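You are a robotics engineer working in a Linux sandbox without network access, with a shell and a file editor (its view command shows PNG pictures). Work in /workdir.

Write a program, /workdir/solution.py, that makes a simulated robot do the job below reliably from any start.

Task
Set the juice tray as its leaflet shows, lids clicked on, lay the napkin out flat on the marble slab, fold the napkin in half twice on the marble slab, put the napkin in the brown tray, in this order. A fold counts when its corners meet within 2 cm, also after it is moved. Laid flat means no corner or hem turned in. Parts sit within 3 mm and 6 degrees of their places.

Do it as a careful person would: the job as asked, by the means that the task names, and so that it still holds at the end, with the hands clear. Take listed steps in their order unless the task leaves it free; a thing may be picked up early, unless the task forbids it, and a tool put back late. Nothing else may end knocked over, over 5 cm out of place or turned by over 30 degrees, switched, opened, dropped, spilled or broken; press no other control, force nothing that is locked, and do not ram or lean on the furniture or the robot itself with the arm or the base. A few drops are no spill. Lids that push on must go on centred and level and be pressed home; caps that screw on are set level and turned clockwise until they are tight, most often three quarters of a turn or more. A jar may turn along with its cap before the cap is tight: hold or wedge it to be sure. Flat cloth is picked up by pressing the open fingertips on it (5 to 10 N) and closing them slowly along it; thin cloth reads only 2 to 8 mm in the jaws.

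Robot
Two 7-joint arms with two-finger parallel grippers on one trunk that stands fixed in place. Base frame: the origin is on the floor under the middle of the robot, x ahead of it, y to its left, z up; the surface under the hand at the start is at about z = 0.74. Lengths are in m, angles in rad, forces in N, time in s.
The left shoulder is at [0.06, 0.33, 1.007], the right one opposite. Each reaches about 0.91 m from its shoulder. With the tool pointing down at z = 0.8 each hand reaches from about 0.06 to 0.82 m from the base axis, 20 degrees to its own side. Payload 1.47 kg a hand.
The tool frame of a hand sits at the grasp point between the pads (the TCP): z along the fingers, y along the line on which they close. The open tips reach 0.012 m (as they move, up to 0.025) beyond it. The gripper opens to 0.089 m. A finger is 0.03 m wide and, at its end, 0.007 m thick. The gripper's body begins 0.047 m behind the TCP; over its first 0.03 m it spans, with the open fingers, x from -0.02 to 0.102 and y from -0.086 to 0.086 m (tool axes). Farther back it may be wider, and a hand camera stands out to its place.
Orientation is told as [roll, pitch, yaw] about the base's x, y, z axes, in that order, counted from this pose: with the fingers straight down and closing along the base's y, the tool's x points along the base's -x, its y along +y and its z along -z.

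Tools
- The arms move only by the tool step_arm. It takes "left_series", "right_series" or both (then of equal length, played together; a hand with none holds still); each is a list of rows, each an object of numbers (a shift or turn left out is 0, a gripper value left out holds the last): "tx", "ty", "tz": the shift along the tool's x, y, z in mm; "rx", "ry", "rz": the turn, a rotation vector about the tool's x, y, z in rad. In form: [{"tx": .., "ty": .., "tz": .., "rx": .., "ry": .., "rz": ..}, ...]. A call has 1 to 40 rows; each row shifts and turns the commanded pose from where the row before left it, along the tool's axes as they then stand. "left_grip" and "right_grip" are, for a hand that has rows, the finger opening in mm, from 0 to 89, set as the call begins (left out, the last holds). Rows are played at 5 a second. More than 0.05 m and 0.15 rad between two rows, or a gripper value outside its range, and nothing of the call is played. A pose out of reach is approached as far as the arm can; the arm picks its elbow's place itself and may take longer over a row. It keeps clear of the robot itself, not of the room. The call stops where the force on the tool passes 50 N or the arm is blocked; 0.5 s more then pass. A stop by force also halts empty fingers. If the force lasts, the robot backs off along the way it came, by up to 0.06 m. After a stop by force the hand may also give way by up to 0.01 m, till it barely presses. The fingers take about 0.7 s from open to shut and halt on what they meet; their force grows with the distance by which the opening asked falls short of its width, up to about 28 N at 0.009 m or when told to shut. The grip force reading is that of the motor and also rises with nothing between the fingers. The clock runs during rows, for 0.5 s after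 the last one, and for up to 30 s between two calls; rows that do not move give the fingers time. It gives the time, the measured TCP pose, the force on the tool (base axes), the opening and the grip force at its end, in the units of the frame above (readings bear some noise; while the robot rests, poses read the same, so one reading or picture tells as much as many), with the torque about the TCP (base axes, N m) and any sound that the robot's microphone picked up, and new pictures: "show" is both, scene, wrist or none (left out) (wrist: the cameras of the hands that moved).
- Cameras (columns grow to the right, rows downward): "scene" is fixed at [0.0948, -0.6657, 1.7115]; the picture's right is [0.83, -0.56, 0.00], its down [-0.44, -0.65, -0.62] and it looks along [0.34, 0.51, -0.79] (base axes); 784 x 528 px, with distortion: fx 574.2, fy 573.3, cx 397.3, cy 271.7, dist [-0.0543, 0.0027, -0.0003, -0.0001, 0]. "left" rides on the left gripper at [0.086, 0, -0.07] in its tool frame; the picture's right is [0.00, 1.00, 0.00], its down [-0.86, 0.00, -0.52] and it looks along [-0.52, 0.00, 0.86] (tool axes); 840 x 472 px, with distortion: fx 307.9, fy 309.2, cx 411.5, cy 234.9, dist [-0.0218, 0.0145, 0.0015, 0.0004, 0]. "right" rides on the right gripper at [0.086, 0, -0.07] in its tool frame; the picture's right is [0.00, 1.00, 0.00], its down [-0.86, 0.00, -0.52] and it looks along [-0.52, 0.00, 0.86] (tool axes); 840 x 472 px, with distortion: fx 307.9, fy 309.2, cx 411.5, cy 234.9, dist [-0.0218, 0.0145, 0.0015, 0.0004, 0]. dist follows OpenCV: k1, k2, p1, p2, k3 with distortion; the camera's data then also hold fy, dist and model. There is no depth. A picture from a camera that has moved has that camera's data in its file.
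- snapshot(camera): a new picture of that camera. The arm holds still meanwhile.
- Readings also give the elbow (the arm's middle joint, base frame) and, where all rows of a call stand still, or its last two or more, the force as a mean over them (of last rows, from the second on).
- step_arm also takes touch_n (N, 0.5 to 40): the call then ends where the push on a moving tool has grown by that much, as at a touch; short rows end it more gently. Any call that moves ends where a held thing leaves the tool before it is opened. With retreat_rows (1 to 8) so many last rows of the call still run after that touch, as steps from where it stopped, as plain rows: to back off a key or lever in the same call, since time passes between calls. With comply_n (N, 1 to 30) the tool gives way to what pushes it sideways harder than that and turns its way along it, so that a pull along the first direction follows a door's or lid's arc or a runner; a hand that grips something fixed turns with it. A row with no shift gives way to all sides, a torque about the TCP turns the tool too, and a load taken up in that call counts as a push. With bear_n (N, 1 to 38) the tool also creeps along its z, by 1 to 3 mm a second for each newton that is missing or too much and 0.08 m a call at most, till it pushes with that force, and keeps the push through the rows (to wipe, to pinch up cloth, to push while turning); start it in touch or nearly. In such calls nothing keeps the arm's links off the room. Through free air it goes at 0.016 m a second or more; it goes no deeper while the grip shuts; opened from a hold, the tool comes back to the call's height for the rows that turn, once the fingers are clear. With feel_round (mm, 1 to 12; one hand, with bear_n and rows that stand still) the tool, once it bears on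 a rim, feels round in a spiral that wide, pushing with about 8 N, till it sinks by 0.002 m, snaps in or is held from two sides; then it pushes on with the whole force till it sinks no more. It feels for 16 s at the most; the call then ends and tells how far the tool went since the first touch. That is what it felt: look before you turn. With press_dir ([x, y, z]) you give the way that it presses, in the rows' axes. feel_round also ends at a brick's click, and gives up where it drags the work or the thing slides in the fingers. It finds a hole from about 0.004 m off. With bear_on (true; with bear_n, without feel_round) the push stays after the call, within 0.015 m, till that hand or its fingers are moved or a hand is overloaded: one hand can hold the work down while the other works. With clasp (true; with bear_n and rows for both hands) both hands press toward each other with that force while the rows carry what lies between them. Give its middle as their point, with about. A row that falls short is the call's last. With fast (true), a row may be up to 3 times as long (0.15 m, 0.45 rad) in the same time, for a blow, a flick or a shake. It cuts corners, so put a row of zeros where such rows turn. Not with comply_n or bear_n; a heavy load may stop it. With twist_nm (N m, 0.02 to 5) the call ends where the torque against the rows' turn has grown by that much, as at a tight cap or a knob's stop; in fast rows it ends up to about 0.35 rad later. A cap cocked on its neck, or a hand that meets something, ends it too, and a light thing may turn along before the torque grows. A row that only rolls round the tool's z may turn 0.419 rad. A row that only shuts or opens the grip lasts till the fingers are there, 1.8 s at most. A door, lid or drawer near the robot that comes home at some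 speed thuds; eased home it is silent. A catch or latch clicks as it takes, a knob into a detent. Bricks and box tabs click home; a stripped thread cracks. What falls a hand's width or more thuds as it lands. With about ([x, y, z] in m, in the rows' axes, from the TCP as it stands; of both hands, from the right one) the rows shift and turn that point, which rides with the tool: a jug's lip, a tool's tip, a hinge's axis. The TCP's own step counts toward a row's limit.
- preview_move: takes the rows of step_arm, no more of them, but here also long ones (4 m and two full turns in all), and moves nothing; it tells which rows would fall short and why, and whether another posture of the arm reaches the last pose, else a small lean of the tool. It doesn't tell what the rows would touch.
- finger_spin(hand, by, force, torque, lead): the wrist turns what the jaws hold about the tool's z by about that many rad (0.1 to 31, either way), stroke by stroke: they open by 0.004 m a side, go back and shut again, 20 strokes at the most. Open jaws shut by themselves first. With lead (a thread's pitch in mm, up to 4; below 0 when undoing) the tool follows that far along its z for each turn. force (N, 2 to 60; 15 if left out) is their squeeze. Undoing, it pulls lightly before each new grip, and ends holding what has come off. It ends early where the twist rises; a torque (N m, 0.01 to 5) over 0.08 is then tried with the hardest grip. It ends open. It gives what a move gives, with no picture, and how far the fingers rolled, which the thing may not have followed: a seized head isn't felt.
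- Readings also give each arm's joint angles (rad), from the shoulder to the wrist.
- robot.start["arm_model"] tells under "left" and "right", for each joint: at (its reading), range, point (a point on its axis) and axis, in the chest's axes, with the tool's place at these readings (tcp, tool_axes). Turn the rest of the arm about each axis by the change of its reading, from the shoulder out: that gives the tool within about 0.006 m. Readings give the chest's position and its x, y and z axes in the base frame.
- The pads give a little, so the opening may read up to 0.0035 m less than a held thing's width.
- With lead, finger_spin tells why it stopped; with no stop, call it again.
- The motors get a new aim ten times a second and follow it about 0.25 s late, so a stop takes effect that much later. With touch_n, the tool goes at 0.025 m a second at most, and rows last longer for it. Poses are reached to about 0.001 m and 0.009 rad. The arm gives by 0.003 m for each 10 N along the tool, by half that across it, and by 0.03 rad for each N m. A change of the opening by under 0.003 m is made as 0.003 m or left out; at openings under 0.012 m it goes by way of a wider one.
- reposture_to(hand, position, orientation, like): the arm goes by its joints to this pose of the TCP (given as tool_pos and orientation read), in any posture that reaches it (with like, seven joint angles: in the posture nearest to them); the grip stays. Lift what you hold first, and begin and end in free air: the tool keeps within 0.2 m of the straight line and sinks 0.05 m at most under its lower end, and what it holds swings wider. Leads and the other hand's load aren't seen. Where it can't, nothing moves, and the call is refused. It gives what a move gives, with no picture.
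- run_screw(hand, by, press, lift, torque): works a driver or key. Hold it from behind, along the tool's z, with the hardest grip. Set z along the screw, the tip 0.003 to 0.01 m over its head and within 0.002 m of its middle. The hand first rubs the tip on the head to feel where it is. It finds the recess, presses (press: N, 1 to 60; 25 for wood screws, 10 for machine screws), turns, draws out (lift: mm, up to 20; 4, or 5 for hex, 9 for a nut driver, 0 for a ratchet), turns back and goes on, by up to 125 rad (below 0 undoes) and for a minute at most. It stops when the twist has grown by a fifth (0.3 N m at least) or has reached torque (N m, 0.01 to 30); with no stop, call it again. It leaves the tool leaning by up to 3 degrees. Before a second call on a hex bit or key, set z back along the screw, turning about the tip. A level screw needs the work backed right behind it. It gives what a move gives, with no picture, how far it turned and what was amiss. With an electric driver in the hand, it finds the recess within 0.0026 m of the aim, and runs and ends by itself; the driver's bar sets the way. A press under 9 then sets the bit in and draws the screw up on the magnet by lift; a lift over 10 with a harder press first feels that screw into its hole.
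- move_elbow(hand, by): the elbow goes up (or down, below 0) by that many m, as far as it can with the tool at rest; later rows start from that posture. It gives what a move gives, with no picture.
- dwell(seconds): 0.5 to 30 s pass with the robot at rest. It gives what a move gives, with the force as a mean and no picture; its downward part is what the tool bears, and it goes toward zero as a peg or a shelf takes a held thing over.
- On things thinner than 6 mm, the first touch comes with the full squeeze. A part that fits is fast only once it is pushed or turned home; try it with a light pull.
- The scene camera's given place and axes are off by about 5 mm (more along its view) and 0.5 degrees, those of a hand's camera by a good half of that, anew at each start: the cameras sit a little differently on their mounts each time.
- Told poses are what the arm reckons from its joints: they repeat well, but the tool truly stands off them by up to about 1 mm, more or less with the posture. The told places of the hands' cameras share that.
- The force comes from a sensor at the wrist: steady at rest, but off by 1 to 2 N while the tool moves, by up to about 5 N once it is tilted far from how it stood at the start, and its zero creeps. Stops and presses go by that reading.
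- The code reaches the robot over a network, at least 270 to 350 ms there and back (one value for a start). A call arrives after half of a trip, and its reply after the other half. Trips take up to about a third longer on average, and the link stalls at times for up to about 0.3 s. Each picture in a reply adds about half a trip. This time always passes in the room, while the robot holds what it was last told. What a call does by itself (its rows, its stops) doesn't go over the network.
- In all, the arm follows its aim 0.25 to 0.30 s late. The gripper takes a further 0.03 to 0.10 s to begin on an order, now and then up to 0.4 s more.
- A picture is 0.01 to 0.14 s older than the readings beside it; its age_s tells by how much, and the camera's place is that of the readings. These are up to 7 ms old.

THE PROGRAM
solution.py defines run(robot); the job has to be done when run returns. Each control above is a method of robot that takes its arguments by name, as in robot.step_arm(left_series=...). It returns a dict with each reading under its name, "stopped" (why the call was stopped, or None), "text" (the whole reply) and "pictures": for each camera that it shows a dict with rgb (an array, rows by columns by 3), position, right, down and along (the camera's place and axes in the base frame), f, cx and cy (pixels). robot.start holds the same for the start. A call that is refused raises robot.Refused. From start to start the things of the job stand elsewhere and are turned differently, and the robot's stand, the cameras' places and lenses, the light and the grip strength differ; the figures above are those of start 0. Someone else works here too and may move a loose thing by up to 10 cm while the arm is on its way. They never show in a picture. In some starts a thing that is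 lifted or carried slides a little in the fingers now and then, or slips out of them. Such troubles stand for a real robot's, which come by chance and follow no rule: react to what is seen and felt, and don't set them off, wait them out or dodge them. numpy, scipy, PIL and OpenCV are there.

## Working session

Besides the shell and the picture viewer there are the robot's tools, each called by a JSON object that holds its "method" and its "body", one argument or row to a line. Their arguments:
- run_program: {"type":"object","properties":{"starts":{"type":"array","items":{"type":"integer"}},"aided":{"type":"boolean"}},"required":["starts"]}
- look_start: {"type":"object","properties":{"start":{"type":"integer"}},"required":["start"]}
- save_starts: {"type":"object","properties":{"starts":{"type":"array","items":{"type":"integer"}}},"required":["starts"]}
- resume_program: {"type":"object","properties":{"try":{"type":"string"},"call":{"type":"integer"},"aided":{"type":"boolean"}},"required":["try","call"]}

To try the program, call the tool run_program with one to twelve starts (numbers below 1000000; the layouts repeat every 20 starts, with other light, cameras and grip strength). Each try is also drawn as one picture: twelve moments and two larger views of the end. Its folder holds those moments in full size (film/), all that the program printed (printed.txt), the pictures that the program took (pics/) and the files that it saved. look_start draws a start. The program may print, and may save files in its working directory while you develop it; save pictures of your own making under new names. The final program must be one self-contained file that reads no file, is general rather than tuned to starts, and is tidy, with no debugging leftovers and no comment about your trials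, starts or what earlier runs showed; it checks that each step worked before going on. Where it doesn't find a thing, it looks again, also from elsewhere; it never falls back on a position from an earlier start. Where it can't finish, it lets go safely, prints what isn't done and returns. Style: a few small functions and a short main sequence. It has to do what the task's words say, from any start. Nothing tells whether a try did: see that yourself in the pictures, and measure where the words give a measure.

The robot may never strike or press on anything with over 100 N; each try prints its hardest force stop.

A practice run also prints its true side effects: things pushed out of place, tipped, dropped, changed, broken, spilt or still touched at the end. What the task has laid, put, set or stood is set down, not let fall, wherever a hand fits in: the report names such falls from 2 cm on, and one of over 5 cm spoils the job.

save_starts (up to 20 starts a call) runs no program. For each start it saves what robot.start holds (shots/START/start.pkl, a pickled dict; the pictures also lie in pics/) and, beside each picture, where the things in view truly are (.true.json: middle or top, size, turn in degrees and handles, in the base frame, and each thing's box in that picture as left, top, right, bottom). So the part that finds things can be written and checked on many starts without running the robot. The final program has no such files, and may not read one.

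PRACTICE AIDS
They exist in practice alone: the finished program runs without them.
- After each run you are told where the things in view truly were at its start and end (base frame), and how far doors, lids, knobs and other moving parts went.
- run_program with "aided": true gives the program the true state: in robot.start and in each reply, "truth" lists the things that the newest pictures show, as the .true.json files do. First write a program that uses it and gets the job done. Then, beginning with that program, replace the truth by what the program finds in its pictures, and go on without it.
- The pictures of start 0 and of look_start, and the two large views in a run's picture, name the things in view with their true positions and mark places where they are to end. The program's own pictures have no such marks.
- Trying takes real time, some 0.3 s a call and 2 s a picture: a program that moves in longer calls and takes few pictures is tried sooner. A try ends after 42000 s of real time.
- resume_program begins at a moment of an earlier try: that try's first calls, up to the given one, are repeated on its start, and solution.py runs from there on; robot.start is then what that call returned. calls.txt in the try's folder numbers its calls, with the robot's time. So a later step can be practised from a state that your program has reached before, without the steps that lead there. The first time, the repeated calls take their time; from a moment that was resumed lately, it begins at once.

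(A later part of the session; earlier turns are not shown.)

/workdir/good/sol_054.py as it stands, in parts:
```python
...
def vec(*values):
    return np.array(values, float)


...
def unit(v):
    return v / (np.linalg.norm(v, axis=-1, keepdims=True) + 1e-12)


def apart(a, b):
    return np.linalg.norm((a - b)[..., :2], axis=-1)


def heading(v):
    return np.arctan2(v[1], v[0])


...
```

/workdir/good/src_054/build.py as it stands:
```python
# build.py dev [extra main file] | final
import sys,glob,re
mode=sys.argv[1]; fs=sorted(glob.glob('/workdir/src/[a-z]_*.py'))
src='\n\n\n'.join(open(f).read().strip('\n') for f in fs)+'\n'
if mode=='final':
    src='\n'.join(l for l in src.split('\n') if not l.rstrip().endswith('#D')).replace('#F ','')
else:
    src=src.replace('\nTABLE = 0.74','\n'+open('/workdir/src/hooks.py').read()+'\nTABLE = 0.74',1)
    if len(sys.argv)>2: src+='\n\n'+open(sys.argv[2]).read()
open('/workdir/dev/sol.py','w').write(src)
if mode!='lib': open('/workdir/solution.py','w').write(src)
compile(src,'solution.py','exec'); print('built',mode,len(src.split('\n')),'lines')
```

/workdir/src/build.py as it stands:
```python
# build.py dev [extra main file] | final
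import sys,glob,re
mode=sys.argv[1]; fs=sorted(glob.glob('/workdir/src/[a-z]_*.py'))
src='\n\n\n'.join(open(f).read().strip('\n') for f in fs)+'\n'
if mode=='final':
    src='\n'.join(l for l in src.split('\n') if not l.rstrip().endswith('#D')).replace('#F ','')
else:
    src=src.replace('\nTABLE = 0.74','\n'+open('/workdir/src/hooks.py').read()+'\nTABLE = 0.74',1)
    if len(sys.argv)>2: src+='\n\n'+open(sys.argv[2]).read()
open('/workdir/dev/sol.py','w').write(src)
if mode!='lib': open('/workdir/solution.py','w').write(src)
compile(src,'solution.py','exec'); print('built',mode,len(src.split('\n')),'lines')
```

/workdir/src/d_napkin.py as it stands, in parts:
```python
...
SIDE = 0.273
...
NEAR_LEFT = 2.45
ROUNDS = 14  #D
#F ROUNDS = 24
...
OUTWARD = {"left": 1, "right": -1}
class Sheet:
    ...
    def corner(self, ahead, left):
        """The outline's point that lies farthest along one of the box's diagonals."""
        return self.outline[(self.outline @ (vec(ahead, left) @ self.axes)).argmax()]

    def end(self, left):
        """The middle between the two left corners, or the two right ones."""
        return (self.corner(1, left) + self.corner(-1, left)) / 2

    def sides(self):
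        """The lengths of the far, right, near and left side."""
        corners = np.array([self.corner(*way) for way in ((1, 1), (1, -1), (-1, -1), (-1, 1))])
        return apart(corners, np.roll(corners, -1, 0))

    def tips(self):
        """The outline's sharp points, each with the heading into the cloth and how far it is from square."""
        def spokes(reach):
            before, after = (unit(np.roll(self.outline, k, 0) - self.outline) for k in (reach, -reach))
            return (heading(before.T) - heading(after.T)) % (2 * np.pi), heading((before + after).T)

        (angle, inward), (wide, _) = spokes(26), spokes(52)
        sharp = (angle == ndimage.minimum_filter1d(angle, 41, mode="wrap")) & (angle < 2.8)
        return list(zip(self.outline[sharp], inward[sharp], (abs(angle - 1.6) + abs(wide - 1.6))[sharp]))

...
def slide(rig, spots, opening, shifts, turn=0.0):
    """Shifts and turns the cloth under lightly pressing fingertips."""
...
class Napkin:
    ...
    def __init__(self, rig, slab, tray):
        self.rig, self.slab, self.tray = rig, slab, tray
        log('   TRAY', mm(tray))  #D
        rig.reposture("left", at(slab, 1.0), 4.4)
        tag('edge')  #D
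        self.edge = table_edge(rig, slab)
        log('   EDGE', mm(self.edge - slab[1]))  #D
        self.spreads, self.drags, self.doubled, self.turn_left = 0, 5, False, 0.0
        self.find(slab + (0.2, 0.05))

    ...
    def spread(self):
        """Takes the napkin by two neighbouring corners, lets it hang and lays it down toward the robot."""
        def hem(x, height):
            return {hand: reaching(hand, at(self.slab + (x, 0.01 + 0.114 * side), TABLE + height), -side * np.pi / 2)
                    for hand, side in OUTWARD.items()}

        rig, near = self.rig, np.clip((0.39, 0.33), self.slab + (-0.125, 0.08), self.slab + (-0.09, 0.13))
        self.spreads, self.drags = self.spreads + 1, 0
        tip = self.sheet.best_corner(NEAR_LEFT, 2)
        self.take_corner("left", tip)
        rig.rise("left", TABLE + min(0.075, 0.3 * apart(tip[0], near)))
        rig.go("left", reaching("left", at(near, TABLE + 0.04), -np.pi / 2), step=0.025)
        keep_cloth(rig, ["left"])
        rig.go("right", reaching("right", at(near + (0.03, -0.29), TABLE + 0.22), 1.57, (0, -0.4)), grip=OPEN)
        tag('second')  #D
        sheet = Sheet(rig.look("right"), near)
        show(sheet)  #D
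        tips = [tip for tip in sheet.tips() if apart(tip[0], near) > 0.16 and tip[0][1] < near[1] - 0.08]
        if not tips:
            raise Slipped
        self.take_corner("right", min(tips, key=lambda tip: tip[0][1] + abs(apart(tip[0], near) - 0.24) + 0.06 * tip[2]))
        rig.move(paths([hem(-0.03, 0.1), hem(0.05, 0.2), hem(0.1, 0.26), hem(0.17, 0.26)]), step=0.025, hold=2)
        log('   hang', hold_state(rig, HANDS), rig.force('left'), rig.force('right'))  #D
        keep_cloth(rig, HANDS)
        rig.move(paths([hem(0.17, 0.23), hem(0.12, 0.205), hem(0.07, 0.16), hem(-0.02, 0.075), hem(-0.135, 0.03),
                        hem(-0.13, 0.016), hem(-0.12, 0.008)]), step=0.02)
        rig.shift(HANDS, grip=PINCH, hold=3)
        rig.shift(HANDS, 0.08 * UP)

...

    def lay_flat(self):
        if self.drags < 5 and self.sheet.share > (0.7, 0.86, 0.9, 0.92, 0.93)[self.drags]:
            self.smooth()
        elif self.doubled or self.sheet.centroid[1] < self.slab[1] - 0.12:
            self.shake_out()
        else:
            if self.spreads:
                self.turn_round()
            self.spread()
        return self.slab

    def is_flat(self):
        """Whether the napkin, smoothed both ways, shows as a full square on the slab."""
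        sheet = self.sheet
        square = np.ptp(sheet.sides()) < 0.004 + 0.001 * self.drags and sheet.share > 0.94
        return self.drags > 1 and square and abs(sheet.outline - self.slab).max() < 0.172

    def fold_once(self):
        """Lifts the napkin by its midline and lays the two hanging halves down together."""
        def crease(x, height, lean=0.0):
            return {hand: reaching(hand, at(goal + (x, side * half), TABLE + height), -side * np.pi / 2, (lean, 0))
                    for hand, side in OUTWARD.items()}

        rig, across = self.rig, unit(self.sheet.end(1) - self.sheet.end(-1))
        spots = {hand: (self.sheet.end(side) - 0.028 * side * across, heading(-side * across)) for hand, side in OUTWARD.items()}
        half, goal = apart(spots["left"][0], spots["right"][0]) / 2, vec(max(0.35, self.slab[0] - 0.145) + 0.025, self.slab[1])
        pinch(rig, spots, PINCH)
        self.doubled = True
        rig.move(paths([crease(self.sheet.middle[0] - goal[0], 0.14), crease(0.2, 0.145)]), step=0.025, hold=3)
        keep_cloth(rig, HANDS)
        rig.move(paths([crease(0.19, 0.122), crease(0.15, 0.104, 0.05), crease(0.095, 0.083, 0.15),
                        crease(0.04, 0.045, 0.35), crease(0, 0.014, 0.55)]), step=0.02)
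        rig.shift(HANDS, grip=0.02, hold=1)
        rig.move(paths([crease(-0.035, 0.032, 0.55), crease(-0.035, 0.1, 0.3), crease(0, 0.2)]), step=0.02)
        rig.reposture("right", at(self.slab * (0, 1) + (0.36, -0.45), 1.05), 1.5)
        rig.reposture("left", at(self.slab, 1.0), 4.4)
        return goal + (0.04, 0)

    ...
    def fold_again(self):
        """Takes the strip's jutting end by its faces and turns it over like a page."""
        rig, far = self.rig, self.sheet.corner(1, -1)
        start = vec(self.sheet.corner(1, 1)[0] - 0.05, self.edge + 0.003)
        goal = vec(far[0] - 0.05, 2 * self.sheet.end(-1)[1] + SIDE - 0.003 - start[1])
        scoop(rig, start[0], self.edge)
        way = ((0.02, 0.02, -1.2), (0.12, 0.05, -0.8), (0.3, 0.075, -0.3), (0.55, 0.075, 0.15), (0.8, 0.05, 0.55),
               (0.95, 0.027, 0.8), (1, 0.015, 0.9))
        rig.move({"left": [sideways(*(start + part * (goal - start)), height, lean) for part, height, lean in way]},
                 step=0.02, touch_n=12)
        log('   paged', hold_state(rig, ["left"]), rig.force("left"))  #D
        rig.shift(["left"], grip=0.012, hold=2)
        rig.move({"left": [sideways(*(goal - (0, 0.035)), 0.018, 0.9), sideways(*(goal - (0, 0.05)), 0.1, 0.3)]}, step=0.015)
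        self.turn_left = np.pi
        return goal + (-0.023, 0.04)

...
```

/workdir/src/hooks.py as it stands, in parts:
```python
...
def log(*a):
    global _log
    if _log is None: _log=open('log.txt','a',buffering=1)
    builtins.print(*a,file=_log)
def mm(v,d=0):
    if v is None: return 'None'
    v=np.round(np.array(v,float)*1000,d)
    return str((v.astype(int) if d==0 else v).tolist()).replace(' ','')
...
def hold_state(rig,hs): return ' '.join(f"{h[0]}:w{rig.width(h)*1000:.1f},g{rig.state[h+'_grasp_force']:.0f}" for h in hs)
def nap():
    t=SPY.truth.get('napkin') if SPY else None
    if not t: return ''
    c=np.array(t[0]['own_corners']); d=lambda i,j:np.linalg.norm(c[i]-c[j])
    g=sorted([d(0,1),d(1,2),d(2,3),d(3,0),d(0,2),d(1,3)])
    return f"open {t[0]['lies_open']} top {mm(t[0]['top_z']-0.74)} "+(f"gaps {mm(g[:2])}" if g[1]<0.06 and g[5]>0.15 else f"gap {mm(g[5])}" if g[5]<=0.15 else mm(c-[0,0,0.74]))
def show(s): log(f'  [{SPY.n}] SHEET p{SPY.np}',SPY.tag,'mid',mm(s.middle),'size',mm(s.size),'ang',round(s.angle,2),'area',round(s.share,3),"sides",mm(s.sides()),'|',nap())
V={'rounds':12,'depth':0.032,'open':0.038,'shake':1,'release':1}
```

```bash
cd /workdir && cat dev/sh2.py; python dev/sh2.py 053 2>&1 | cut -c1-250 | head -30; cat dev/sm.py
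```

```text
from n1 import *
def dg(s): return apart(s.corner(1,1),s.corner(-1,-1))-apart(s.corner(-1,1),s.corner(1,-1))
for d in sorted(glob.glob('/workdir/runs/054_*')):
    o=[]
    for fn in sorted(glob.glob(d+'/pics/*.json'))[-9:]:
        p=json.load(open(fn)); p['rgb']=cv2.imread(fn[:-4]+'png')[...,::-1].copy()
        v=View(p,np.zeros(6)); s=Sheet(v,v.origin[:2])
        if s.share>0.85 and 'left' in fn: o.append(f'{s.share:.2f} {mm(s.sides())} d{dg(s)*1000:.0f}')
    print(d[-2:],' | '.join(o))
for d in sorted(glob.glob('/workdir/runs/053_*')):
    fs=sorted(glob.glob(d+'/p*.pkl')); i=[k for k,f in enumerate(fs) if 'fold_once' in f][0]
    p=loadpic(fs[i-1]); v=View(p,np.zeros(6)); s=Sheet(v,v.origin[:2])
    c=np.array([t for t in p['truth'] if t['name']=='napkin'][0]['own_corners'])[:,:2]; m=c-c.mean(0); c=c[[int(np.argmax(m@w)) for w in((1,-1),(-1,-1),(-1,1),(1,1))]]
    print(d[-2:],f'{dg(s)*1000:.0f}/{(apart(c[3],c[1])-apart(c[0],c[2]))*1000:.0f}',end='  ')
52 0.91 [262,249,261,253] d7 | 0.95 [266,262,259,263] d6 | 0.95 [263,264,264,262] d8
53 0.86 [260,256,249,239] d31 | 0.94 [265,261,262,258] d8 | 0.95 [264,261,265,261] d6
54 0.90 [258,251,260,250] d10 | 0.92 [263,260,259,256] d9 | 0.93 [260,262,262,259] d8
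55 0.87 [264,259,240,233] d31 | 0.96 [270,270,265,254] d17 | 0.97 [269,270,266,264] d9
56 0.85 [261,254,242,225] d34 | 0.95 [264,265,264,259] d16 | 0.97 [262,269,269,265] d8 | 0.97 [267,268,267,264] d8
57 0.94 [266,256,265,259] d5 | 0.98 [271,263,266,269] d1 | 0.98 [269,266,270,271] d3
58 0.96 [269,264,263,263] d6 | 0.97 [266,266,267,265] d6
59 0.96 [270,261,268,257] d7 | 1.00 [273,273,268,266] d8 | 1.01 [271,273,271,269] d6 | 1.01 [273,273,271,270] d5
60 0.97 [272,269,264,260] d12 | 0.98 [270,269,269,265] d7
61 0.95 [268,264,258,257] d16 | 0.97 [270,268,260,268] d11 | 0.99 [268,270,271,270] d11
62 0.85 [263,251,260,221] d26 | 0.97 [270,265,262,261] d11 | 0.98 [266,268,270,266] d6
63 0.92 [264,256,267,253] d11 | 0.98 [270,267,266,262] d11 | 0.98 [268,268,269,267] d6
40 14/15  41 4/4  42 1/4  43 4/6  44 -1/3  45 8/7  46 11/11  47 4/1  48 -1/-0  49 8/10  50 8/8  51 13/13  
#!/usr/bin/env python
"""compact napkin summary: sm.py RUN [starts] [-n maxsteps]"""
import sys,re,glob
a=sys.argv[1:]; n=99
if '-n' in a: i=a.index('-n'); n=int(a[i+1]); a=a[:i]+a[i+2:]
run=a[0]; ds=sorted(glob.glob(f'/workdir/runs/{run}_start*'),key=lambda d:int(d.split('start')[1].split('_')[0]))
for d in ds:
    s=d.split('start')[1]
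    if a[1:] and s not in a[1:]: continue
    try: L=open(d+'/log.txt').read().split('\n')
    except FileNotFoundError: print('==',s,'no log'); continue
    out=[];cur='';k=0;on=False;odd=0
    for l in L:
        if 'EDGE' in l: on=True
        if not on: continue
        if l.startswith('STEP'):
            out.append(cur+(f' !{odd}' if odd else '')); odd=0; k+=1
            if k>n: cur='...'; break
            cur=' '+l.split()[1][:12]
        elif 'SHEET' in l:
            m=re.search(r'SHEET (p\d+) (\S*) .*size (\S+) ang (\S+) area (\S+) sides (\S+) \|(.*)',l)
            t=re.sub(r'\[\[.*','',m[7]).replace('open ','o').replace('top ','h').strip()
            cur+=f" {m[1]} {m[5][:4]}"+(f" {m[3]}" if 'lay_flat' not in m[2] and m[2] not in('second','edge','turned') else f" {m[6]}" if float(m[5])>0.85 else '')+f" ({t})"
        elif l.startswith('   corner'): p=l.split(); cur+=f" {p[1][0].upper()}{p[3]}"
        elif l.startswith('   hang'): cur+=' hang '+'/'.join(re.findall(r'w([\d.]+)',l))
        elif 'SLIPPED' in l: cur+=' SLIP'
        elif l.startswith('NOTE'): cur+=l[4:]
        elif 'out of reach' in l or 'stopped in' in l or 'REFUSED' in l: odd+=1
        elif 'Trouble' in l or 'Error' in l: cur+=' '+l[-60:]
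    out.append(cur+(f' !{odd}' if odd else ''))
    print('==',s,'\n'.join(out))
```

```bash
cd /workdir && grep -l "left the tool" runs/*/*.txt runs/*/*.log 2>/dev/null | cut -d/ -f2 | sort -u | tr '\n' ' '; echo; grep -h "SLIPPED" runs/*/log.txt | grep -v "l:w" | cut -c1-100 | head -20; grep -c "SET " runs/*/log.txt | grep -v ":0" | cut -d/ -f2 | cut -d_ -f1 | uniq -c | tr '\n' ' '; python dev/sm.py 053 41 44 47 | cut -c1-200
```

```text
010_start7 015_start0 015_start8 018_start7 038_start0 039_start4 042_start1 042_start10 043_start0 043_start8 044_start0 044_start1 044_start11 044_start19 044_start7 045_start1 045_start15 046_start4 046_start6 
   SLIPPED green lid across [413,-320,914]
   SLIPPED green lid [295,-331,803]
   SLIPPED green lid [295,-331,801]
      8 040       4 041      12 044      12 053 == 41  p44 0.30 (o0.36 h64)
 lay_flat L0.17 SLIP p46 0.29 (o0.35 h64)
 lay_flat turn -0.15 p47 0.64 (o0.68 h34) L0.11 p48 0.50 (o0.8 h56) R0.04 hang 2.0/2.0 p49 0.92 [264,253,266,257] (o0.94 h14)
 lay_flat p50 0.97 [268,267,267,265] (o0.99 h9)
 fold_once p51 0.49 [137,281] (o0.52 h16 gaps [7,8])
 slide_strip p52 0.48 [137,280] (o0.51 h15 gaps [7,7])
 fold_again scoop l:w2.0,g28 [0.4 1.5 0.4] p53 0.24 [140,135] (o0.27 h16 gap 9)
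 slide_packet p54 0.23 [140,132] (o0.26 h14 gap 14)
 put_in_tray scoop l:w3.2,g29 [0.2 1.5 0.4] p55 0.25 [144,141] (o0.27 h22 gap 10)
== 44  p45 0.31 (o0.34 h56)
 lay_flat L0.93 p46 0.37 (o0.77 h63) R0.1 hang 2.1/2.5 p48 0.70 (o0.73 h41)
 lay_flat p49 0.78 (o0.8 h30)
 lay_flat turn -2.95 p50 0.76 (o0.79 h37) L0.12 p51 0.49 (o0.71 h56) R0.06 hang 2.1/2.1 p52 0.88 [260,243,266,247] (o0.92 h16)
 lay_flat p53 0.96 [267,266,266,261] (o0.98 h12)
 fold_once p54 0.48 [135,279] (o0.53 h16 gaps [3,14])
 slide_strip p55 0.48 [136,278] (o0.49 h13 gaps [5,13])
 fold_again scoop l:w2.1,g28 [0.1 0.  0.4] p56 0.24 [141,137] (o0.26 h17 gap 6)
 slide_packet p57 0.23 [140,134] (o0.25 h16 gap 11)
 put_in_tray scoop l:w3.2,g28 [-0.1  0.1  0.2] p58 0.25 [144,141] (o0.27 h22 gap 8)
== 47  p45 0.37 (o0.41 h50)
 lay_flat L0.09 p46 0.47 (o0.68 h62) R0.08 hang 1.7/2.0 p47 0.78 (o0.82 h19)
 lay_flat p48 0.94 [267,264,266,265] (o0.98 h9)
 lay_flat p49 0.95 [268,264,267,266] (o0.97 h9)
 lay_flat p50 0.95 [266,264,266,268] (o0.98 h7)
 lay_flat p51 0.95 [268,266,265,268] (o0.96 h7)
 lay_flat p52 0.95 [268,263,266,267] (o0.99 h7)
 lay_flat turn 0.06 p53 0.95 [267,261,266,266] (o0.97 h8) L0.08 p54 0.55 (o0.89 h56) R0.04 hang 2.0/2.0 p55 0.93 [268,253,266,256] (o0.97 h14)
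 lay_flat p56 0.96 [270,264,265,266] (o0.99 h8)
 fold_once p57 0.49 [136,279] (o0.5 h15 gaps [6,6])
 slide_strip p58 0.48 [137,271] (o0.51 h6 gaps [6,6])
 fold_again scoop l:w2.0,g28 [ 1.7 -0.8 -3.4] p59 0.24 [139,136] (o0.27 h15 gap 7)
 slide_packet p60 0.24 [139,135] (o0.27 h15 gap 13)    raise Trouble("the napkin is not folded and in the tray") <run_path>.Trouble: the napkin is not folded and in the tray
```

```bash
cd /workdir && for r in 038_start0 039_start4 044_start0 044_start1 044_start11 044_start19 044_start7; do echo "$r: $(grep -h -B1 'left the tool' runs/$r/log.txt | cut -c1-150 | tr '\n' '~' | cut -c1-420)"; done; grep -l "SLIPPED green" runs/*/log.txt; grep -h "   down\|gripped" runs/053_start4[0-3]/log.txt | cut -c1-70 | head -30
```

```text
038_start0:    yaw 3.31 room 31~[50] t=84  |r [422,-285,985] F[-0.3, -0.2, 0.5] w0.0 g15 FLIP[-1.8, 0.8, 2.2, 2.3, -0.6, 1.4, 1.2] stopped in row 8 (right hand): the held thing left ~
039_start4:    left orange lid [478,-242,839] 0 [0.825, 0.853]~[90] t=160  |r [413,-320,914] F[0.3, -0.1, 0.1] w0.0 g21 stopped in row 3 (right hand): the held thing left the tool; the comma {'heard': 'thud'} W391~
044_start0: [286] t=549  |r [472,85,782] F[-1.9, 1.4, 0.5] w2.4 g22  {'stops so far': '1, the hardest at 50 N'} W1836~[287] t=551  |l [451,241,907] F[0.3, 0.3, 0.4] w0.0 g23 |r [450,40,906] F[-0.6, -0.1, -0.5] w2.4 g22 stopped in row 7 (left hand): the held thing left~
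044_start1:    corner right [602,228] 0.84~[389] t=833 bear_n=8 |r [564,245,770] F[-2.1, -0.1, 1.9] w3.6 g0 stopped in row 1 (right hand): the held thing left the tool; the commanded pose is no~
044_start11:    shut l:w1.2,g28~[316] t=642  |l [502,156,996] F[1.3, -1.2, -0.4] w0.0 g23 stopped in row 15 (left hand): the held thing left the tool; the commanded pose is now the m~
044_start19:    shut r:w9.6,g27~[362] t=718  |l [374,338,871] F[0.3, 0.3, 0.4] w1.9 g28 |r [383,148,865] F[0.3, 0.0, 0.0] w13.7 g0 stopped in row 5 (right hand): the held thing left ~
044_start7:    shut r:w0.0,g20~[389] t=788  |r [473,122,782] F[-0.2, 0.3, 0.5] w0.0 g20 FLIP[-1.9, -0.8, 2.6, 1.6, 0.5, 0.9, -0.3] stopped in row 3 (right hand): the held thing left~
runs/039_start4/log.txt
runs/040_start26/log.txt
   gripped shaker 29.9 [-0.0,0.1,0.2] room 18
   down [0.4,0.2,7.2] [-0.7  0.3  0.5]
   down [-0.5,0.4,0.2] [0.9 0.3 0.3]
   gripped orange cup 52.5 [-0.1,0.3,-0.1] room 35
   down [0.0,-0.2,9.6] [-0.4 -0.1 -0.4]
   down [-0.2,0.1,0.1] [-0.1 -0.7  0.9]
   gripped green cup 52.8 [0.1,0.2,0.3] room 35
   down [0.1,0.7,0.2] [-0.4 -0.3  0.4]
   gripped orange lid 22.1 [0.4,0.1,0.5] room 28
   down [-0.6,-0.5,5.1] [-0.5 -0.4  0.2]
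   gripped green lid 21.6 [-0.2,-0.4,0.3] room 35
   down [0.4,0.1,5.7] [-0.5 -0.6  0.3]
   gripped first straw 8.1 [0.4,0.4,-0.2] room 19
   down [-0.1,0.3,0.0] [-0.6 -0.1  0.8]
   gripped second straw 7.5 [-0.2,0.1,-0.3] room 35
   down [0.6,0.9,0.1] [-0.6  0.2  0.4]
   gripped shaker 29.6 [0.2,-0.3,0.1] room 23
   down [0.1,0.9,0.1] [0.6 0.1 0.2]
   gripped orange cup 53.2 [0.0,-0.3,-0.7] room 35
   down [0.1,0.8,0.0] [ 0.6 -0.4  0.8]
   gripped green cup 53.2 [0.0,-0.0,-0.1] room 35
   down [1.2,0.5,0.2] [ 0.6 -0.6  0.3]
   gripped orange lid 21.6 [-0.5,-0.6,0.1] room 35
   down [0.8,-0.3,5.8] [ 0.1 -0.4  0.1]
   gripped green lid 22.0 [-0.2,0.1,0.2] room 35
   down [0.7,0.5,5.6] [ 0.3 -1.1  0.2]
   gripped first straw 8.1 [-0.2,0.4,-0.3] room 21
   down [1.1,0.8,-0.3] [ 0.2 -1.2  1.3]
   gripped second straw 7.5 [0.1,0.1,-0.6] room 35
   down [0.4,0.4,0.1] [-0.2 -0.6  1.1]
```

```bash
cd /workdir && python - <<'E'
import re
p='src/d_napkin.py'; s=open(p).read()
s=s.replace('''    def tips(self):
        """The outline's sharp''','''    def skew(self):
        """How much longer the diagonal through the far left corner is than the other one."""
        return apart(self.corner(1, 1), self.corner(-1, -1)) - apart(self.corner(-1, 1), self.corner(1, -1))

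    def tips(self):
        """The outline's sharp''')
s=s.replace("self.spreads, self.drags, self.doubled, self.turn_left = 0, 5, False, 0.0","self.spreads, self.drags, self.pulls, self.doubled, self.turn_left = 0, 5, 0, False, 0.0")
s=s.replace("self.spreads, self.drags = self.spreads + 1, 0","self.spreads, self.drags, self.pulls = self.spreads + 1, 0, 0")
s=s.replace('''    def lay_flat(self):
        if self.drags < 5''','''    def square_up(self):
        """Pulls the ends of the shorter diagonal apart."""
        sheet, skew = self.sheet, self.sheet.skew()
        ways = {hand: vec(-side * np.sign(skew), side) for hand, side in OUTWARD.items()}
        spots = {hand: (sheet.corner(*way) - 0.026 * way @ sheet.axes, -way[1] * np.pi / 2) for hand, way in ways.items()}
        log('NOTE square', mm(skew))  #D
        slide(self.rig, spots, 0.02, [(abs(skew) / 4 + 0.003) * unit(way @ sheet.axes) for way in ways.values()])
        self.pulls += 1

    def lay_flat(self):
        if self.is_smooth():
            self.square_up()
        elif self.drags < 5''')
s=s.replace('''    def is_flat(self):
        """Whether the napkin, smoothed both ways, shows as a full square on the slab."""
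        sheet = self.sheet
        square = np.ptp(sheet.sides()) < 0.004 + 0.001 * self.drags and sheet.share > 0.94
        return self.drags > 1 and square and abs(sheet.outline - self.slab).max() < 0.172
''','''    def is_smooth(self):
        """Whether the napkin, smoothed both ways, shows in full on the slab, with even sides."""
        sheet = self.sheet
        even = np.ptp(sheet.sides()) < 0.004 + 0.001 * (self.drags + self.pulls) and sheet.share > 0.95 - 0.004 * self.drags
        return self.spreads and self.drags > 1 and even and abs(sheet.outline - self.slab).max() < 0.172

    def is_flat(self):
        return self.is_smooth() and abs(self.sheet.skew()) < 0.005 * (1 + self.pulls)
''')
s=s.replace("return self.spreads and self.drags > 1 and even","return self.drags > 1 and even")
s=s.replace('''spots = {hand: (self.sheet.end(side) - 0.028 * side * across, heading(-side * across)) for hand, side in OUTWARD.items()}''',
'''spots = {hand: (self.sheet.end(side) - 0.028 * side * across + (0.002, 0), heading(-side * across))
                 for hand, side in OUTWARD.items()}''')
s=s.replace("+ SIDE - 0.003 - start[1])","+ SIDE - 0.007 - start[1])")
s=s.replace("ROUNDS = 14  #D","ROUNDS = 18  #D")
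open(p,'w').write(s)
p='src/hooks.py'; s=open(p).read()
s=s.replace('''"sides",mm(s.sides()),'|',nap())''','''"sides",mm(s.sides()),'|',nap(),f'd{s.skew()*1000:.0f}' if s.share>0.85 else '')''')
s=s.replace('''f"gap {mm(g[5])}" if g[5]<=0.15 else mm(c-[0,0,0.74]))''','''f"gap {mm(g[5])}" if g[5]<=0.15 else tskew(c))''')
s=s.replace("def nap():","""def tskew(c):
    c=c[:,:2]; m=c-c.mean(0); c=c[[int(np.argmax(m@w)) for w in((1,-1),(-1,-1),(-1,1),(1,1))]]
    return f'D{(apart(c[3],c[1])-apart(c[0],c[2]))*1000:.0f}'
def nap():""")
open(p,'w').write(s)
E
diff good/src_054/d_napkin.py src/d_napkin.py | grep -c '^>' ; python src/build.py dev
```

```text
29
built dev 1204 lines
```

{"method": "run_program", "body": {
  "starts": [64,65,66,67,68,69,70,71],
  "aided": true
}}

```text
start 64: the program ran to its end; ended at 1092 s after 524 calls; force stops 0; side effects: none; picture: runs/055_start64/film.png
truly, at the start (base frame, m): white spice shaker middle [0.335, -0.13, 0.767], turned -156.0 degrees; green juice cup middle [0.336, 0.022, 0.782], turned 125.0 degrees; steel straw middle [0.505, -0.371, 0.82], turned -63.0 degrees; orange juice cup middle [0.308, -0.255, 0.782], turned 179.0 degrees; steel straw middle [0.544, -0.351, 0.82], turned -63.0 degrees; green cup lid middle [0.352, -0.345, 0.754], turned -109.0 degrees; orange cup lid middle [0.385, -0.253, 0.754], turned -102.0 degrees; napkin middle [0.6, 0.241, 0.759], its own corners [[0.69, 0.269, 0.758], [0.707, 0.205, 0.741], [0.58, 0.111, 0.756], [0.558, 0.313, 0.761]], 34% lying open; marble slab top [0.465, 0.225, 0.74], turned -90.0 degrees; brown tray top [0.545, -0.085, 0.746], turned -90.0 degrees; brown tray middle [0.545, -0.14, 0.751], turned -90.0 degrees; steel straw holder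 middle [0.525, -0.361, 0.762], turned -63.0 degrees; black pulp beaker middle [0.355, -0.422, 0.767], turned -90.0 degrees; green pusher middle [0.52, -0.46, 0.781], turned -90.0 degrees; green froth sieve middle [0.44, -0.455, 0.752], turned -90.0 degrees; leaflet middle [0.807, -0.124, 0.873], turned -93.0 degrees
truly, at the end (base frame, m): white spice shaker middle [0.546, -0.242, 0.773], turned 171.0 degrees; green juice cup middle [0.61, -0.241, 0.788], turned 89.0 degrees; steel straw middle [0.609, -0.242, 0.822], turned -50.0 degrees; orange juice cup middle [0.478, -0.243, 0.788], turned 175.0 degrees; steel straw middle [0.478, -0.244, 0.823], turned -86.0 degrees; green cup lid middle [0.61, -0.241, 0.839], turned -19.0 degrees; orange cup lid middle [0.478, -0.243, 0.839], turned 103.0 degrees; napkin middle [0.477, 0.211, 0.742], its own corners [[0.337, 0.081, 0.744], [0.344, 0.353, 0.742], [0.616, 0.34, 0.741], [0.588, 0.096, 0.741]], 98% lying open; marble slab top [0.465, 0.225, 0.74], turned -90.0 degrees; brown tray top [0.545, -0.085, 0.746], turned -90.0 degrees; clear shot beaker middle [0.355, -0.507, 0.767], turned -90.0 degrees; black pulp beaker middle [0.355, -0.422, 0.767], turned -90.0 degrees; clear juicing bowl middle [0.38, -0.65, 0.767], turned -90.0 degrees; green froth sieve middle [0.44, -0.455, 0.752], turned -90.0 degrees; orange shaft seal middle [0.455, -0.535, 0.746], turned -90.0 degrees; green pusher middle [0.52, -0.46, 0.781], turned -90.0 degrees
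Not finished: the napkin is not folded and in the tray; the steps after that are not done either.

start 65: the program ran to its end; ended at 310 s after 153 calls; force stops 0; side effects: none; picture: runs/055_start65/film.png
truly, at the start (base frame, m): white spice shaker middle [0.465, -0.314, 0.767], turned 37.0 degrees; green juice cup middle [0.388, 0.086, 0.783], turned -8.0 degrees; steel straw middle [0.527, -0.324, 0.82], turned -87.0 degrees; orange juice cup middle [0.345, -0.016, 0.782], turned 60.0 degrees; steel straw middle [0.571, -0.321, 0.82], turned -87.0 degrees; green cup lid middle [0.356, -0.298, 0.754], turned 89.0 degrees; orange cup lid middle [0.373, -0.116, 0.754], turned -103.0 degrees; napkin middle [0.665, 0.306, 0.759], its own corners [[0.735, 0.372, 0.741], [0.776, 0.311, 0.741], [0.656, 0.164, 0.776], [0.558, 0.367, 0.741]], 39% lying open; marble slab top [0.465, 0.275, 0.74], turned -90.0 degrees; brown tray top [0.545, -0.035, 0.746], turned -90.0 degrees; brown tray middle [0.545, -0.09, 0.751], turned -90.0 degrees; steel straw holder middle [0.549, -0.322, 0.762], turned -87.0 degrees; black pulp beaker middle [0.355, -0.372, 0.767], turned -90.0 degrees; green pusher middle [0.52, -0.41, 0.781], turned -90.0 degrees; green froth sieve middle [0.44, -0.405, 0.752], turned -90.0 degrees; clear shot beaker middle [0.355, -0.457, 0.767], turned -90.0 degrees
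truly, at the end (base frame, m): white spice shaker middle [0.463, -0.308, 0.755], turned 58.0 degrees; green juice cup middle [0.388, 0.086, 0.783], turned -8.0 degrees; steel straw middle [0.527, -0.324, 0.82], turned -87.0 degrees; orange juice cup middle [0.345, -0.016, 0.782], turned 60.0 degrees; steel straw middle [0.571, -0.321, 0.82], turned -87.0 degrees; green cup lid middle [0.356, -0.298, 0.754], turned 89.0 degrees; orange cup lid middle [0.373, -0.116, 0.754], turned -103.0 degrees; napkin middle [0.665, 0.306, 0.759], its own corners [[0.735, 0.372, 0.741], [0.776, 0.311, 0.741], [0.656, 0.164, 0.776], [0.558, 0.367, 0.741]], 39% lying open; marble slab top [0.465, 0.275, 0.74], turned -90.0 degrees; brown tray top [0.545, -0.035, 0.746], turned -90.0 degrees; clear shot beaker middle [0.355, -0.457, 0.767], turned -90.0 degrees; clear juicing bowl middle [0.38, -0.6, 0.767], turned -90.0 degrees; black pulp beaker middle [0.355, -0.372, 0.767], turned -90.0 degrees; orange shaft seal middle [0.455, -0.485, 0.746], turned -90.0 degrees; green froth sieve middle [0.44, -0.405, 0.752], turned -90.0 degrees; green pusher middle [0.52, -0.41, 0.781], turned -90.0 degrees
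Not finished: the shaker could not be gripped; the steps after that are not done either.

start 66: the program ran to its end; ended at 689 s after 321 calls; force stops 0; side effects: none; picture: runs/055_start66/film.png
truly, at the start (base frame, m): white spice shaker middle [0.387, -0.349, 0.767], turned -137.0 degrees; green juice cup middle [0.299, 0.041, 0.783], turned 108.0 degrees; steel straw middle [0.494, -0.344, 0.82], turned -109.0 degrees; orange juice cup middle [0.289, -0.081, 0.782], turned -117.0 degrees; steel straw middle [0.536, -0.358, 0.82], turned -109.0 degrees; green cup lid middle [0.294, -0.33, 0.754], turned -140.0 degrees; orange cup lid middle [0.327, -0.219, 0.754], turned 178.0 degrees; napkin middle [0.586, 0.253, 0.759], its own corners [[0.686, 0.294, 0.741], [0.66, 0.211, 0.741], [0.531, 0.123, 0.742], [0.516, 0.345, 0.741]], 35% lying open; marble slab top [0.415, 0.225, 0.74], turned -90.0 degrees; brown tray top [0.495, -0.085, 0.746], turned -90.0 degrees; brown tray middle [0.495, -0.14, 0.751], turned -90.0 degrees; steel straw holder middle [0.515, -0.351, 0.762], turned -109.0 degrees; black pulp beaker middle [0.305, -0.422, 0.767], turned -90.0 degrees; green pusher middle [0.47, -0.46, 0.781], turned -90.0 degrees; green froth sieve middle [0.39, -0.455, 0.752], turned -90.0 degrees
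truly, at the end (base frame, m): white spice shaker middle [0.495, -0.243, 0.773], turned 149.0 degrees; green juice cup middle [0.56, -0.241, 0.788], turned 68.0 degrees; steel straw middle [0.429, -0.244, 0.823], turned -83.0 degrees; orange juice cup middle [0.43, -0.244, 0.788], turned -89.0 degrees; steel straw middle [0.56, -0.242, 0.823], turned -92.0 degrees; green cup lid middle [0.56, -0.241, 0.839], turned -62.0 degrees; orange cup lid middle [0.43, -0.244, 0.839], turned 62.0 degrees; napkin middle [0.497, -0.079, 0.749], its own corners [[0.429, -0.015, 0.748], [0.432, -0.015, 0.747], [0.435, -0.014, 0.747], [0.431, -0.019, 0.749]], 27% lying open; marble slab top [0.415, 0.225, 0.74], turned -90.0 degrees; brown tray top [0.495, -0.085, 0.746], turned -90.0 degrees; clear shot beaker middle [0.305, -0.507, 0.767], turned -90.0 degrees; black pulp beaker middle [0.305, -0.422, 0.767], turned -90.0 degrees; green froth sieve middle [0.39, -0.455, 0.752], turned -90.0 degrees; orange shaft seal middle [0.405, -0.535, 0.746], turned -90.0 degrees; green pusher middle [0.47, -0.46, 0.781], turned -90.0 degrees; clear juicing bowl middle [0.33, -0.65, 0.767], turned -90.0 degrees
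The tray is set and the folded napkin lies in it.

start 67: the program ran to its end; ended at 673 s after 317 calls; force stops 0; side effects: none; picture: runs/055_start67/film.png
truly, at the start (base frame, m): white spice shaker middle [0.487, -0.423, 0.767], turned 169.0 degrees; green juice cup middle [0.209, -0.042, 0.782], turned 42.0 degrees; steel straw middle [0.387, -0.398, 0.82], turned -82.0 degrees; orange juice cup middle [0.252, -0.136, 0.782], turned -69.0 degrees; steel straw middle [0.431, -0.392, 0.82], turned -82.0 degrees; green cup lid middle [0.287, -0.329, 0.754], turned -74.0 degrees; orange cup lid middle [0.235, -0.245, 0.754], turned -88.0 degrees; napkin middle [0.519, 0.201, 0.755], its own corners [[0.593, 0.254, 0.757], [0.625, 0.206, 0.741], [0.556, 0.066, 0.747], [0.391, 0.229, 0.741]], 41% lying open; marble slab top [0.365, 0.175, 0.74], turned -90.0 degrees; brown tray top [0.445, -0.135, 0.746], turned -90.0 degrees; brown tray middle [0.445, -0.19, 0.751], turned -90.0 degrees; steel straw holder middle [0.409, -0.395, 0.762], turned -82.0 degrees; green pusher middle [0.42, -0.51, 0.781], turned -90.0 degrees; black pulp beaker middle [0.255, -0.472, 0.767], turned -90.0 degrees; leaflet middle [0.707, -0.221, 0.873], turned -83.0 degrees; green froth sieve middle [0.34, -0.505, 0.752], turned -90.0 degrees
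truly, at the end (base frame, m): white spice shaker middle [0.445, -0.293, 0.773], turned -106.0 degrees; green juice cup middle [0.51, -0.292, 0.788], turned -13.0 degrees; steel straw middle [0.509, -0.292, 0.823], turned -64.0 degrees; orange juice cup middle [0.379, -0.291, 0.788], turned -61.0 degrees; steel straw middle [0.378, -0.29, 0.822], turned -88.0 degrees; green cup lid middle [0.51, -0.292, 0.839], turned -74.0 degrees; orange cup lid middle [0.379, -0.291, 0.839], turned -109.0 degrees; napkin middle [0.447, -0.129, 0.75], its own corners [[0.38, -0.062, 0.748], [0.383, -0.066, 0.747], [0.387, -0.063, 0.747], [0.385, -0.066, 0.749]], 26% lying open; marble slab top [0.365, 0.175, 0.74], turned -90.0 degrees; brown tray top [0.445, -0.135, 0.746], turned -90.0 degrees; green pusher middle [0.42, -0.51, 0.781], turned -90.0 degrees; green froth sieve middle [0.34, -0.505, 0.752], turned -90.0 degrees; clear shot beaker middle [0.255, -0.557, 0.767], turned -90.0 degrees; black pulp beaker middle [0.255, -0.472, 0.767], turned -90.0 degrees; orange shaft seal middle [0.355, -0.585, 0.746], turned -90.0 degrees; steel straw holder middle [0.409, -0.395, 0.762], turned -82.0 degrees
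The tray is set and the folded napkin lies in it.

start 68: the program ran to its end; ended at 843 s after 428 calls; force stops 0; side effects: none; picture: runs/055_start68/film.png
truly, at the start (base frame, m): white spice shaker middle [0.615, -0.302, 0.767], turned -12.0 degrees; green juice cup middle [0.361, -0.009, 0.782], turned 137.0 degrees; steel straw middle [0.512, -0.303, 0.82], turned -102.0 degrees; orange juice cup middle [0.327, -0.109, 0.782], turned -176.0 degrees; steel straw middle [0.555, -0.312, 0.82], turned -102.0 degrees; green cup lid middle [0.323, -0.262, 0.754], turned 59.0 degrees; orange cup lid middle [0.434, -0.326, 0.754], turned -9.0 degrees; napkin middle [0.651, 0.337, 0.755], its own corners [[0.705, 0.415, 0.751], [0.761, 0.356, 0.741], [0.705, 0.202, 0.741], [0.531, 0.348, 0.741]], 41% lying open; marble slab top [0.465, 0.275, 0.74], turned -90.0 degrees; brown tray top [0.545, -0.035, 0.746], turned -90.0 degrees; clear juicing bowl middle [0.38, -0.6, 0.767], turned -90.0 degrees; white wiper cage middle [0.37, -0.755, 0.771], turned -70.0 degrees; clear shot beaker middle [0.355, -0.457, 0.767], turned -90.0 degrees; red juicer base middle [0.565, -0.635, 0.805], turned -90.0 degrees; orange shaft seal middle [0.455, -0.485, 0.746], turned -90.0 degrees; amber auger middle [0.48, -0.785, 0.773], turned -65.0 degrees
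truly, at the end (base frame, m): white spice shaker middle [0.542, -0.193, 0.773], turned 23.0 degrees; green juice cup middle [0.608, -0.194, 0.788], turned 109.0 degrees; steel straw middle [0.475, -0.193, 0.823], turned -88.0 degrees; orange juice cup middle [0.476, -0.192, 0.788], turned -120.0 degrees; steel straw middle [0.607, -0.194, 0.823], turned -91.0 degrees; green cup lid middle [0.608, -0.194, 0.839], turned -85.0 degrees; orange cup lid middle [0.476, -0.192, 0.839], turned 128.0 degrees; napkin middle [0.359, 0.492, 0.737], its own corners [[0.295, 0.539, 0.707], [0.299, 0.528, 0.705], [0.295, 0.546, 0.716], [0.294, 0.54, 0.712]], 24% lying open; marble slab top [0.465, 0.275, 0.74], turned -90.0 degrees; brown tray top [0.544, -0.036, 0.746], turned -90.0 degrees; clear shot beaker middle [0.355, -0.457, 0.767], turned -90.0 degrees; clear juicing bowl middle [0.38, -0.6, 0.767], turned -90.0 degrees; black pulp beaker middle [0.355, -0.372, 0.767], turned -90.0 degrees; orange shaft seal middle [0.455, -0.485, 0.746], turned -90.0 degrees; green froth sieve middle [0.44, -0.405, 0.752], turned -90.0 degrees; green pusher middle [0.52, -0.41, 0.781], turned -90.0 degrees
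The fingers lost the napkin or did not get it.
Not finished: the napkin is not folded and in the tray; the steps after that are not done either.

start 69: the program ran to its end; ended at 678 s after 316 calls; force stops 0; side effects: none; picture: runs/055_start69/film.png
truly, at the start (base frame, m): white spice shaker middle [0.299, -0.192, 0.767], turned -48.0 degrees; green juice cup middle [0.357, 0.044, 0.783], turned 18.0 degrees; steel straw middle [0.559, -0.375, 0.82], turned -76.0 degrees; orange juice cup middle [0.331, -0.077, 0.782], turned -60.0 degrees; steel straw middle [0.602, -0.364, 0.82], turned -76.0 degrees; green cup lid middle [0.387, -0.289, 0.754], turned -159.0 degrees; orange cup lid middle [0.374, -0.182, 0.754], turned -102.0 degrees; napkin middle [0.702, 0.231, 0.756], its own corners [[0.776, 0.314, 0.741], [0.8, 0.232, 0.741], [0.72, 0.097, 0.747], [0.593, 0.261, 0.742]], 33% lying open; marble slab top [0.465, 0.225, 0.74], turned -90.0 degrees; brown tray top [0.545, -0.085, 0.746], turned -90.0 degrees; clear juicing bowl middle [0.38, -0.65, 0.767], turned -90.0 degrees; clear shot beaker middle [0.355, -0.507, 0.767], turned -90.0 degrees; orange shaft seal middle [0.455, -0.535, 0.746], turned -90.0 degrees; white wiper cage middle [0.37, -0.805, 0.771], turned -70.0 degrees; black pulp beaker middle [0.355, -0.422, 0.767], turned -90.0 degrees; green froth sieve middle [0.44, -0.455, 0.752], turned -90.0 degrees
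truly, at the end (base frame, m): white spice shaker middle [0.546, -0.241, 0.773], turned -59.0 degrees; green juice cup middle [0.611, -0.241, 0.788], turned -18.0 degrees; steel straw middle [0.477, -0.24, 0.823], turned -89.0 degrees; orange juice cup middle [0.478, -0.241, 0.788], turned -90.0 degrees; steel straw middle [0.611, -0.24, 0.822], turned -61.0 degrees; green cup lid middle [0.611, -0.241, 0.839], turned -20.0 degrees; orange cup lid middle [0.478, -0.241, 0.839], turned 148.0 degrees; napkin middle [0.545, -0.078, 0.749], its own corners [[0.477, -0.015, 0.748], [0.479, -0.013, 0.748], [0.48, -0.014, 0.747], [0.48, -0.021, 0.749]], 27% lying open; marble slab top [0.465, 0.225, 0.74], turned -90.0 degrees; brown tray top [0.545, -0.085, 0.746], turned -90.0 degrees; clear shot beaker middle [0.355, -0.507, 0.767], turned -90.0 degrees; black pulp beaker middle [0.355, -0.422, 0.767], turned -90.0 degrees; clear juicing bowl middle [0.38, -0.65, 0.767], turned -90.0 degrees; green froth sieve middle [0.44, -0.455, 0.752], turned -90.0 degrees; orange shaft seal middle [0.455, -0.535, 0.746], turned -90.0 degrees; green pusher middle [0.52, -0.46, 0.781], turned -90.0 degrees
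The tray is set and the folded napkin lies in it.

start 70: the program ran to its end; ended at 863 s after 403 calls; force stops 0; side effects: none; picture: runs/055_start70/film.png
truly, at the start (base frame, m): white spice shaker middle [0.614, -0.407, 0.767], turned -146.0 degrees; green juice cup middle [0.427, -0.007, 0.783], turned -180.0 degrees; steel straw middle [0.504, -0.43, 0.82], turned -72.0 degrees; orange juice cup middle [0.336, -0.054, 0.782], turned 54.0 degrees; steel straw middle [0.546, -0.416, 0.82], turned -72.0 degrees; green cup lid middle [0.423, -0.333, 0.754], turned -64.0 degrees; orange cup lid middle [0.404, -0.236, 0.754], turned -113.0 degrees; napkin middle [0.723, 0.229, 0.756], its own corners [[0.825, 0.267, 0.741], [0.819, 0.181, 0.742], [0.633, 0.101, 0.769], [0.68, 0.334, 0.741]], 40% lying open; marble slab top [0.515, 0.175, 0.74], turned -90.0 degrees; brown tray top [0.595, -0.135, 0.746], turned -90.0 degrees; brown tray middle [0.595, -0.19, 0.751], turned -90.0 degrees; steel straw holder middle [0.525, -0.423, 0.762], turned -72.0 degrees; black pulp beaker middle [0.405, -0.472, 0.767], turned -90.0 degrees; green froth sieve middle [0.49, -0.505, 0.752], turned -90.0 degrees; green pusher middle [0.57, -0.51, 0.781], turned -90.0 degrees; clear shot beaker middle [0.405, -0.557, 0.767], turned -90.0 degrees
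truly, at the end (base frame, m): white spice shaker middle [0.595, -0.294, 0.773], turned 167.0 degrees; green juice cup middle [0.663, -0.292, 0.788], turned 148.0 degrees; steel straw middle [0.662, -0.293, 0.822], turned -55.0 degrees; orange juice cup middle [0.529, -0.294, 0.788], turned -40.0 degrees; steel straw middle [0.529, -0.295, 0.822], turned -88.0 degrees; green cup lid middle [0.663, -0.292, 0.839], turned 78.0 degrees; orange cup lid middle [0.529, -0.294, 0.839], turned 146.0 degrees; napkin middle [0.594, -0.134, 0.749], its own corners [[0.527, -0.07, 0.748], [0.53, -0.072, 0.747], [0.527, -0.073, 0.747], [0.528, -0.071, 0.749]], 26% lying open; marble slab top [0.515, 0.175, 0.74], turned -90.0 degrees; brown tray top [0.595, -0.136, 0.746], turned -90.0 degrees; clear shot beaker middle [0.405, -0.557, 0.767], turned -90.0 degrees; black pulp beaker middle [0.405, -0.472, 0.767], turned -90.0 degrees; green froth sieve middle [0.49, -0.505, 0.752], turned -90.0 degrees; steel straw holder middle [0.525, -0.424, 0.762], turned -72.0 degrees; red feed hopper middle [0.665, -0.525, 0.76], turned -90.0 degrees
The fingers lost the napkin or did not get it.
The tray is set and the folded napkin lies in it.

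start 71: the program ran to its end; ended at 446 s after 230 calls; force stops 0; side effects: none; picture: runs/055_start71/film.png
truly, at the start (base frame, m): white spice shaker middle [0.728, -0.39, 0.767], turned -52.0 degrees; green juice cup middle [0.361, -0.05, 0.782], turned -85.0 degrees; steel straw middle [0.497, -0.417, 0.82], turned -94.0 degrees; orange juice cup middle [0.378, -0.154, 0.782], turned 97.0 degrees; steel straw middle [0.541, -0.419, 0.82], turned -94.0 degrees; green cup lid middle [0.378, -0.333, 0.754], turned 15.0 degrees; orange cup lid middle [0.353, -0.236, 0.754], turned 167.0 degrees; napkin middle [0.641, 0.227, 0.759], its own corners [[0.735, 0.262, 0.742], [0.711, 0.163, 0.741], [0.564, 0.111, 0.784], [0.581, 0.319, 0.741]], 38% lying open; marble slab top [0.465, 0.175, 0.74], turned -90.0 degrees; brown tray top [0.545, -0.135, 0.746], turned -90.0 degrees; steel straw holder middle [0.519, -0.418, 0.762], turned -94.0 degrees; brown tray middle [0.545, -0.19, 0.751], turned -90.0 degrees; green pusher middle [0.52, -0.51, 0.781], turned -90.0 degrees; black pulp beaker middle [0.355, -0.472, 0.767], turned -90.0 degrees; green froth sieve middle [0.44, -0.505, 0.752], turned -90.0 degrees; red feed hopper middle [0.615, -0.525, 0.76], turned -90.0 degrees
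truly, at the end (base frame, m): white spice shaker middle [0.544, -0.291, 0.773], turned 84.0 degrees; green juice cup middle [0.611, -0.29, 0.788], turned -124.0 degrees; steel straw middle [0.497, -0.417, 0.82], turned -94.0 degrees; orange juice cup middle [0.479, -0.29, 0.788], turned 36.0 degrees; steel straw middle [0.541, -0.419, 0.82], turned -94.0 degrees; green cup lid middle [0.427, -0.341, 0.765], turned 29.0 degrees; orange cup lid middle [0.479, -0.29, 0.839], turned 66.0 degrees; napkin middle [0.641, 0.227, 0.759], its own corners [[0.735, 0.262, 0.742], [0.711, 0.163, 0.741], [0.564, 0.111, 0.784], [0.581, 0.319, 0.741]], 38% lying open; marble slab top [0.465, 0.175, 0.74], turned -90.0 degrees; brown tray top [0.545, -0.135, 0.746], turned -90.0 degrees; clear shot beaker middle [0.355, -0.557, 0.767], turned -90.0 degrees; black pulp beaker middle [0.355, -0.472, 0.767], turned -90.0 degrees; green froth sieve middle [0.44, -0.505, 0.752], turned -90.0 degrees; orange shaft seal middle [0.455, -0.585, 0.746], turned -90.0 degrees; green pusher middle [0.52, -0.51, 0.781], turned -90.0 degrees; clear juicing bowl middle [0.38, -0.7, 0.767], turned -90.0 degrees
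The green lid slipped out of the fingers.
The green lid slipped out of the fingers.
Not finished: the green lid could not be gripped; the steps after that are not done either.
```

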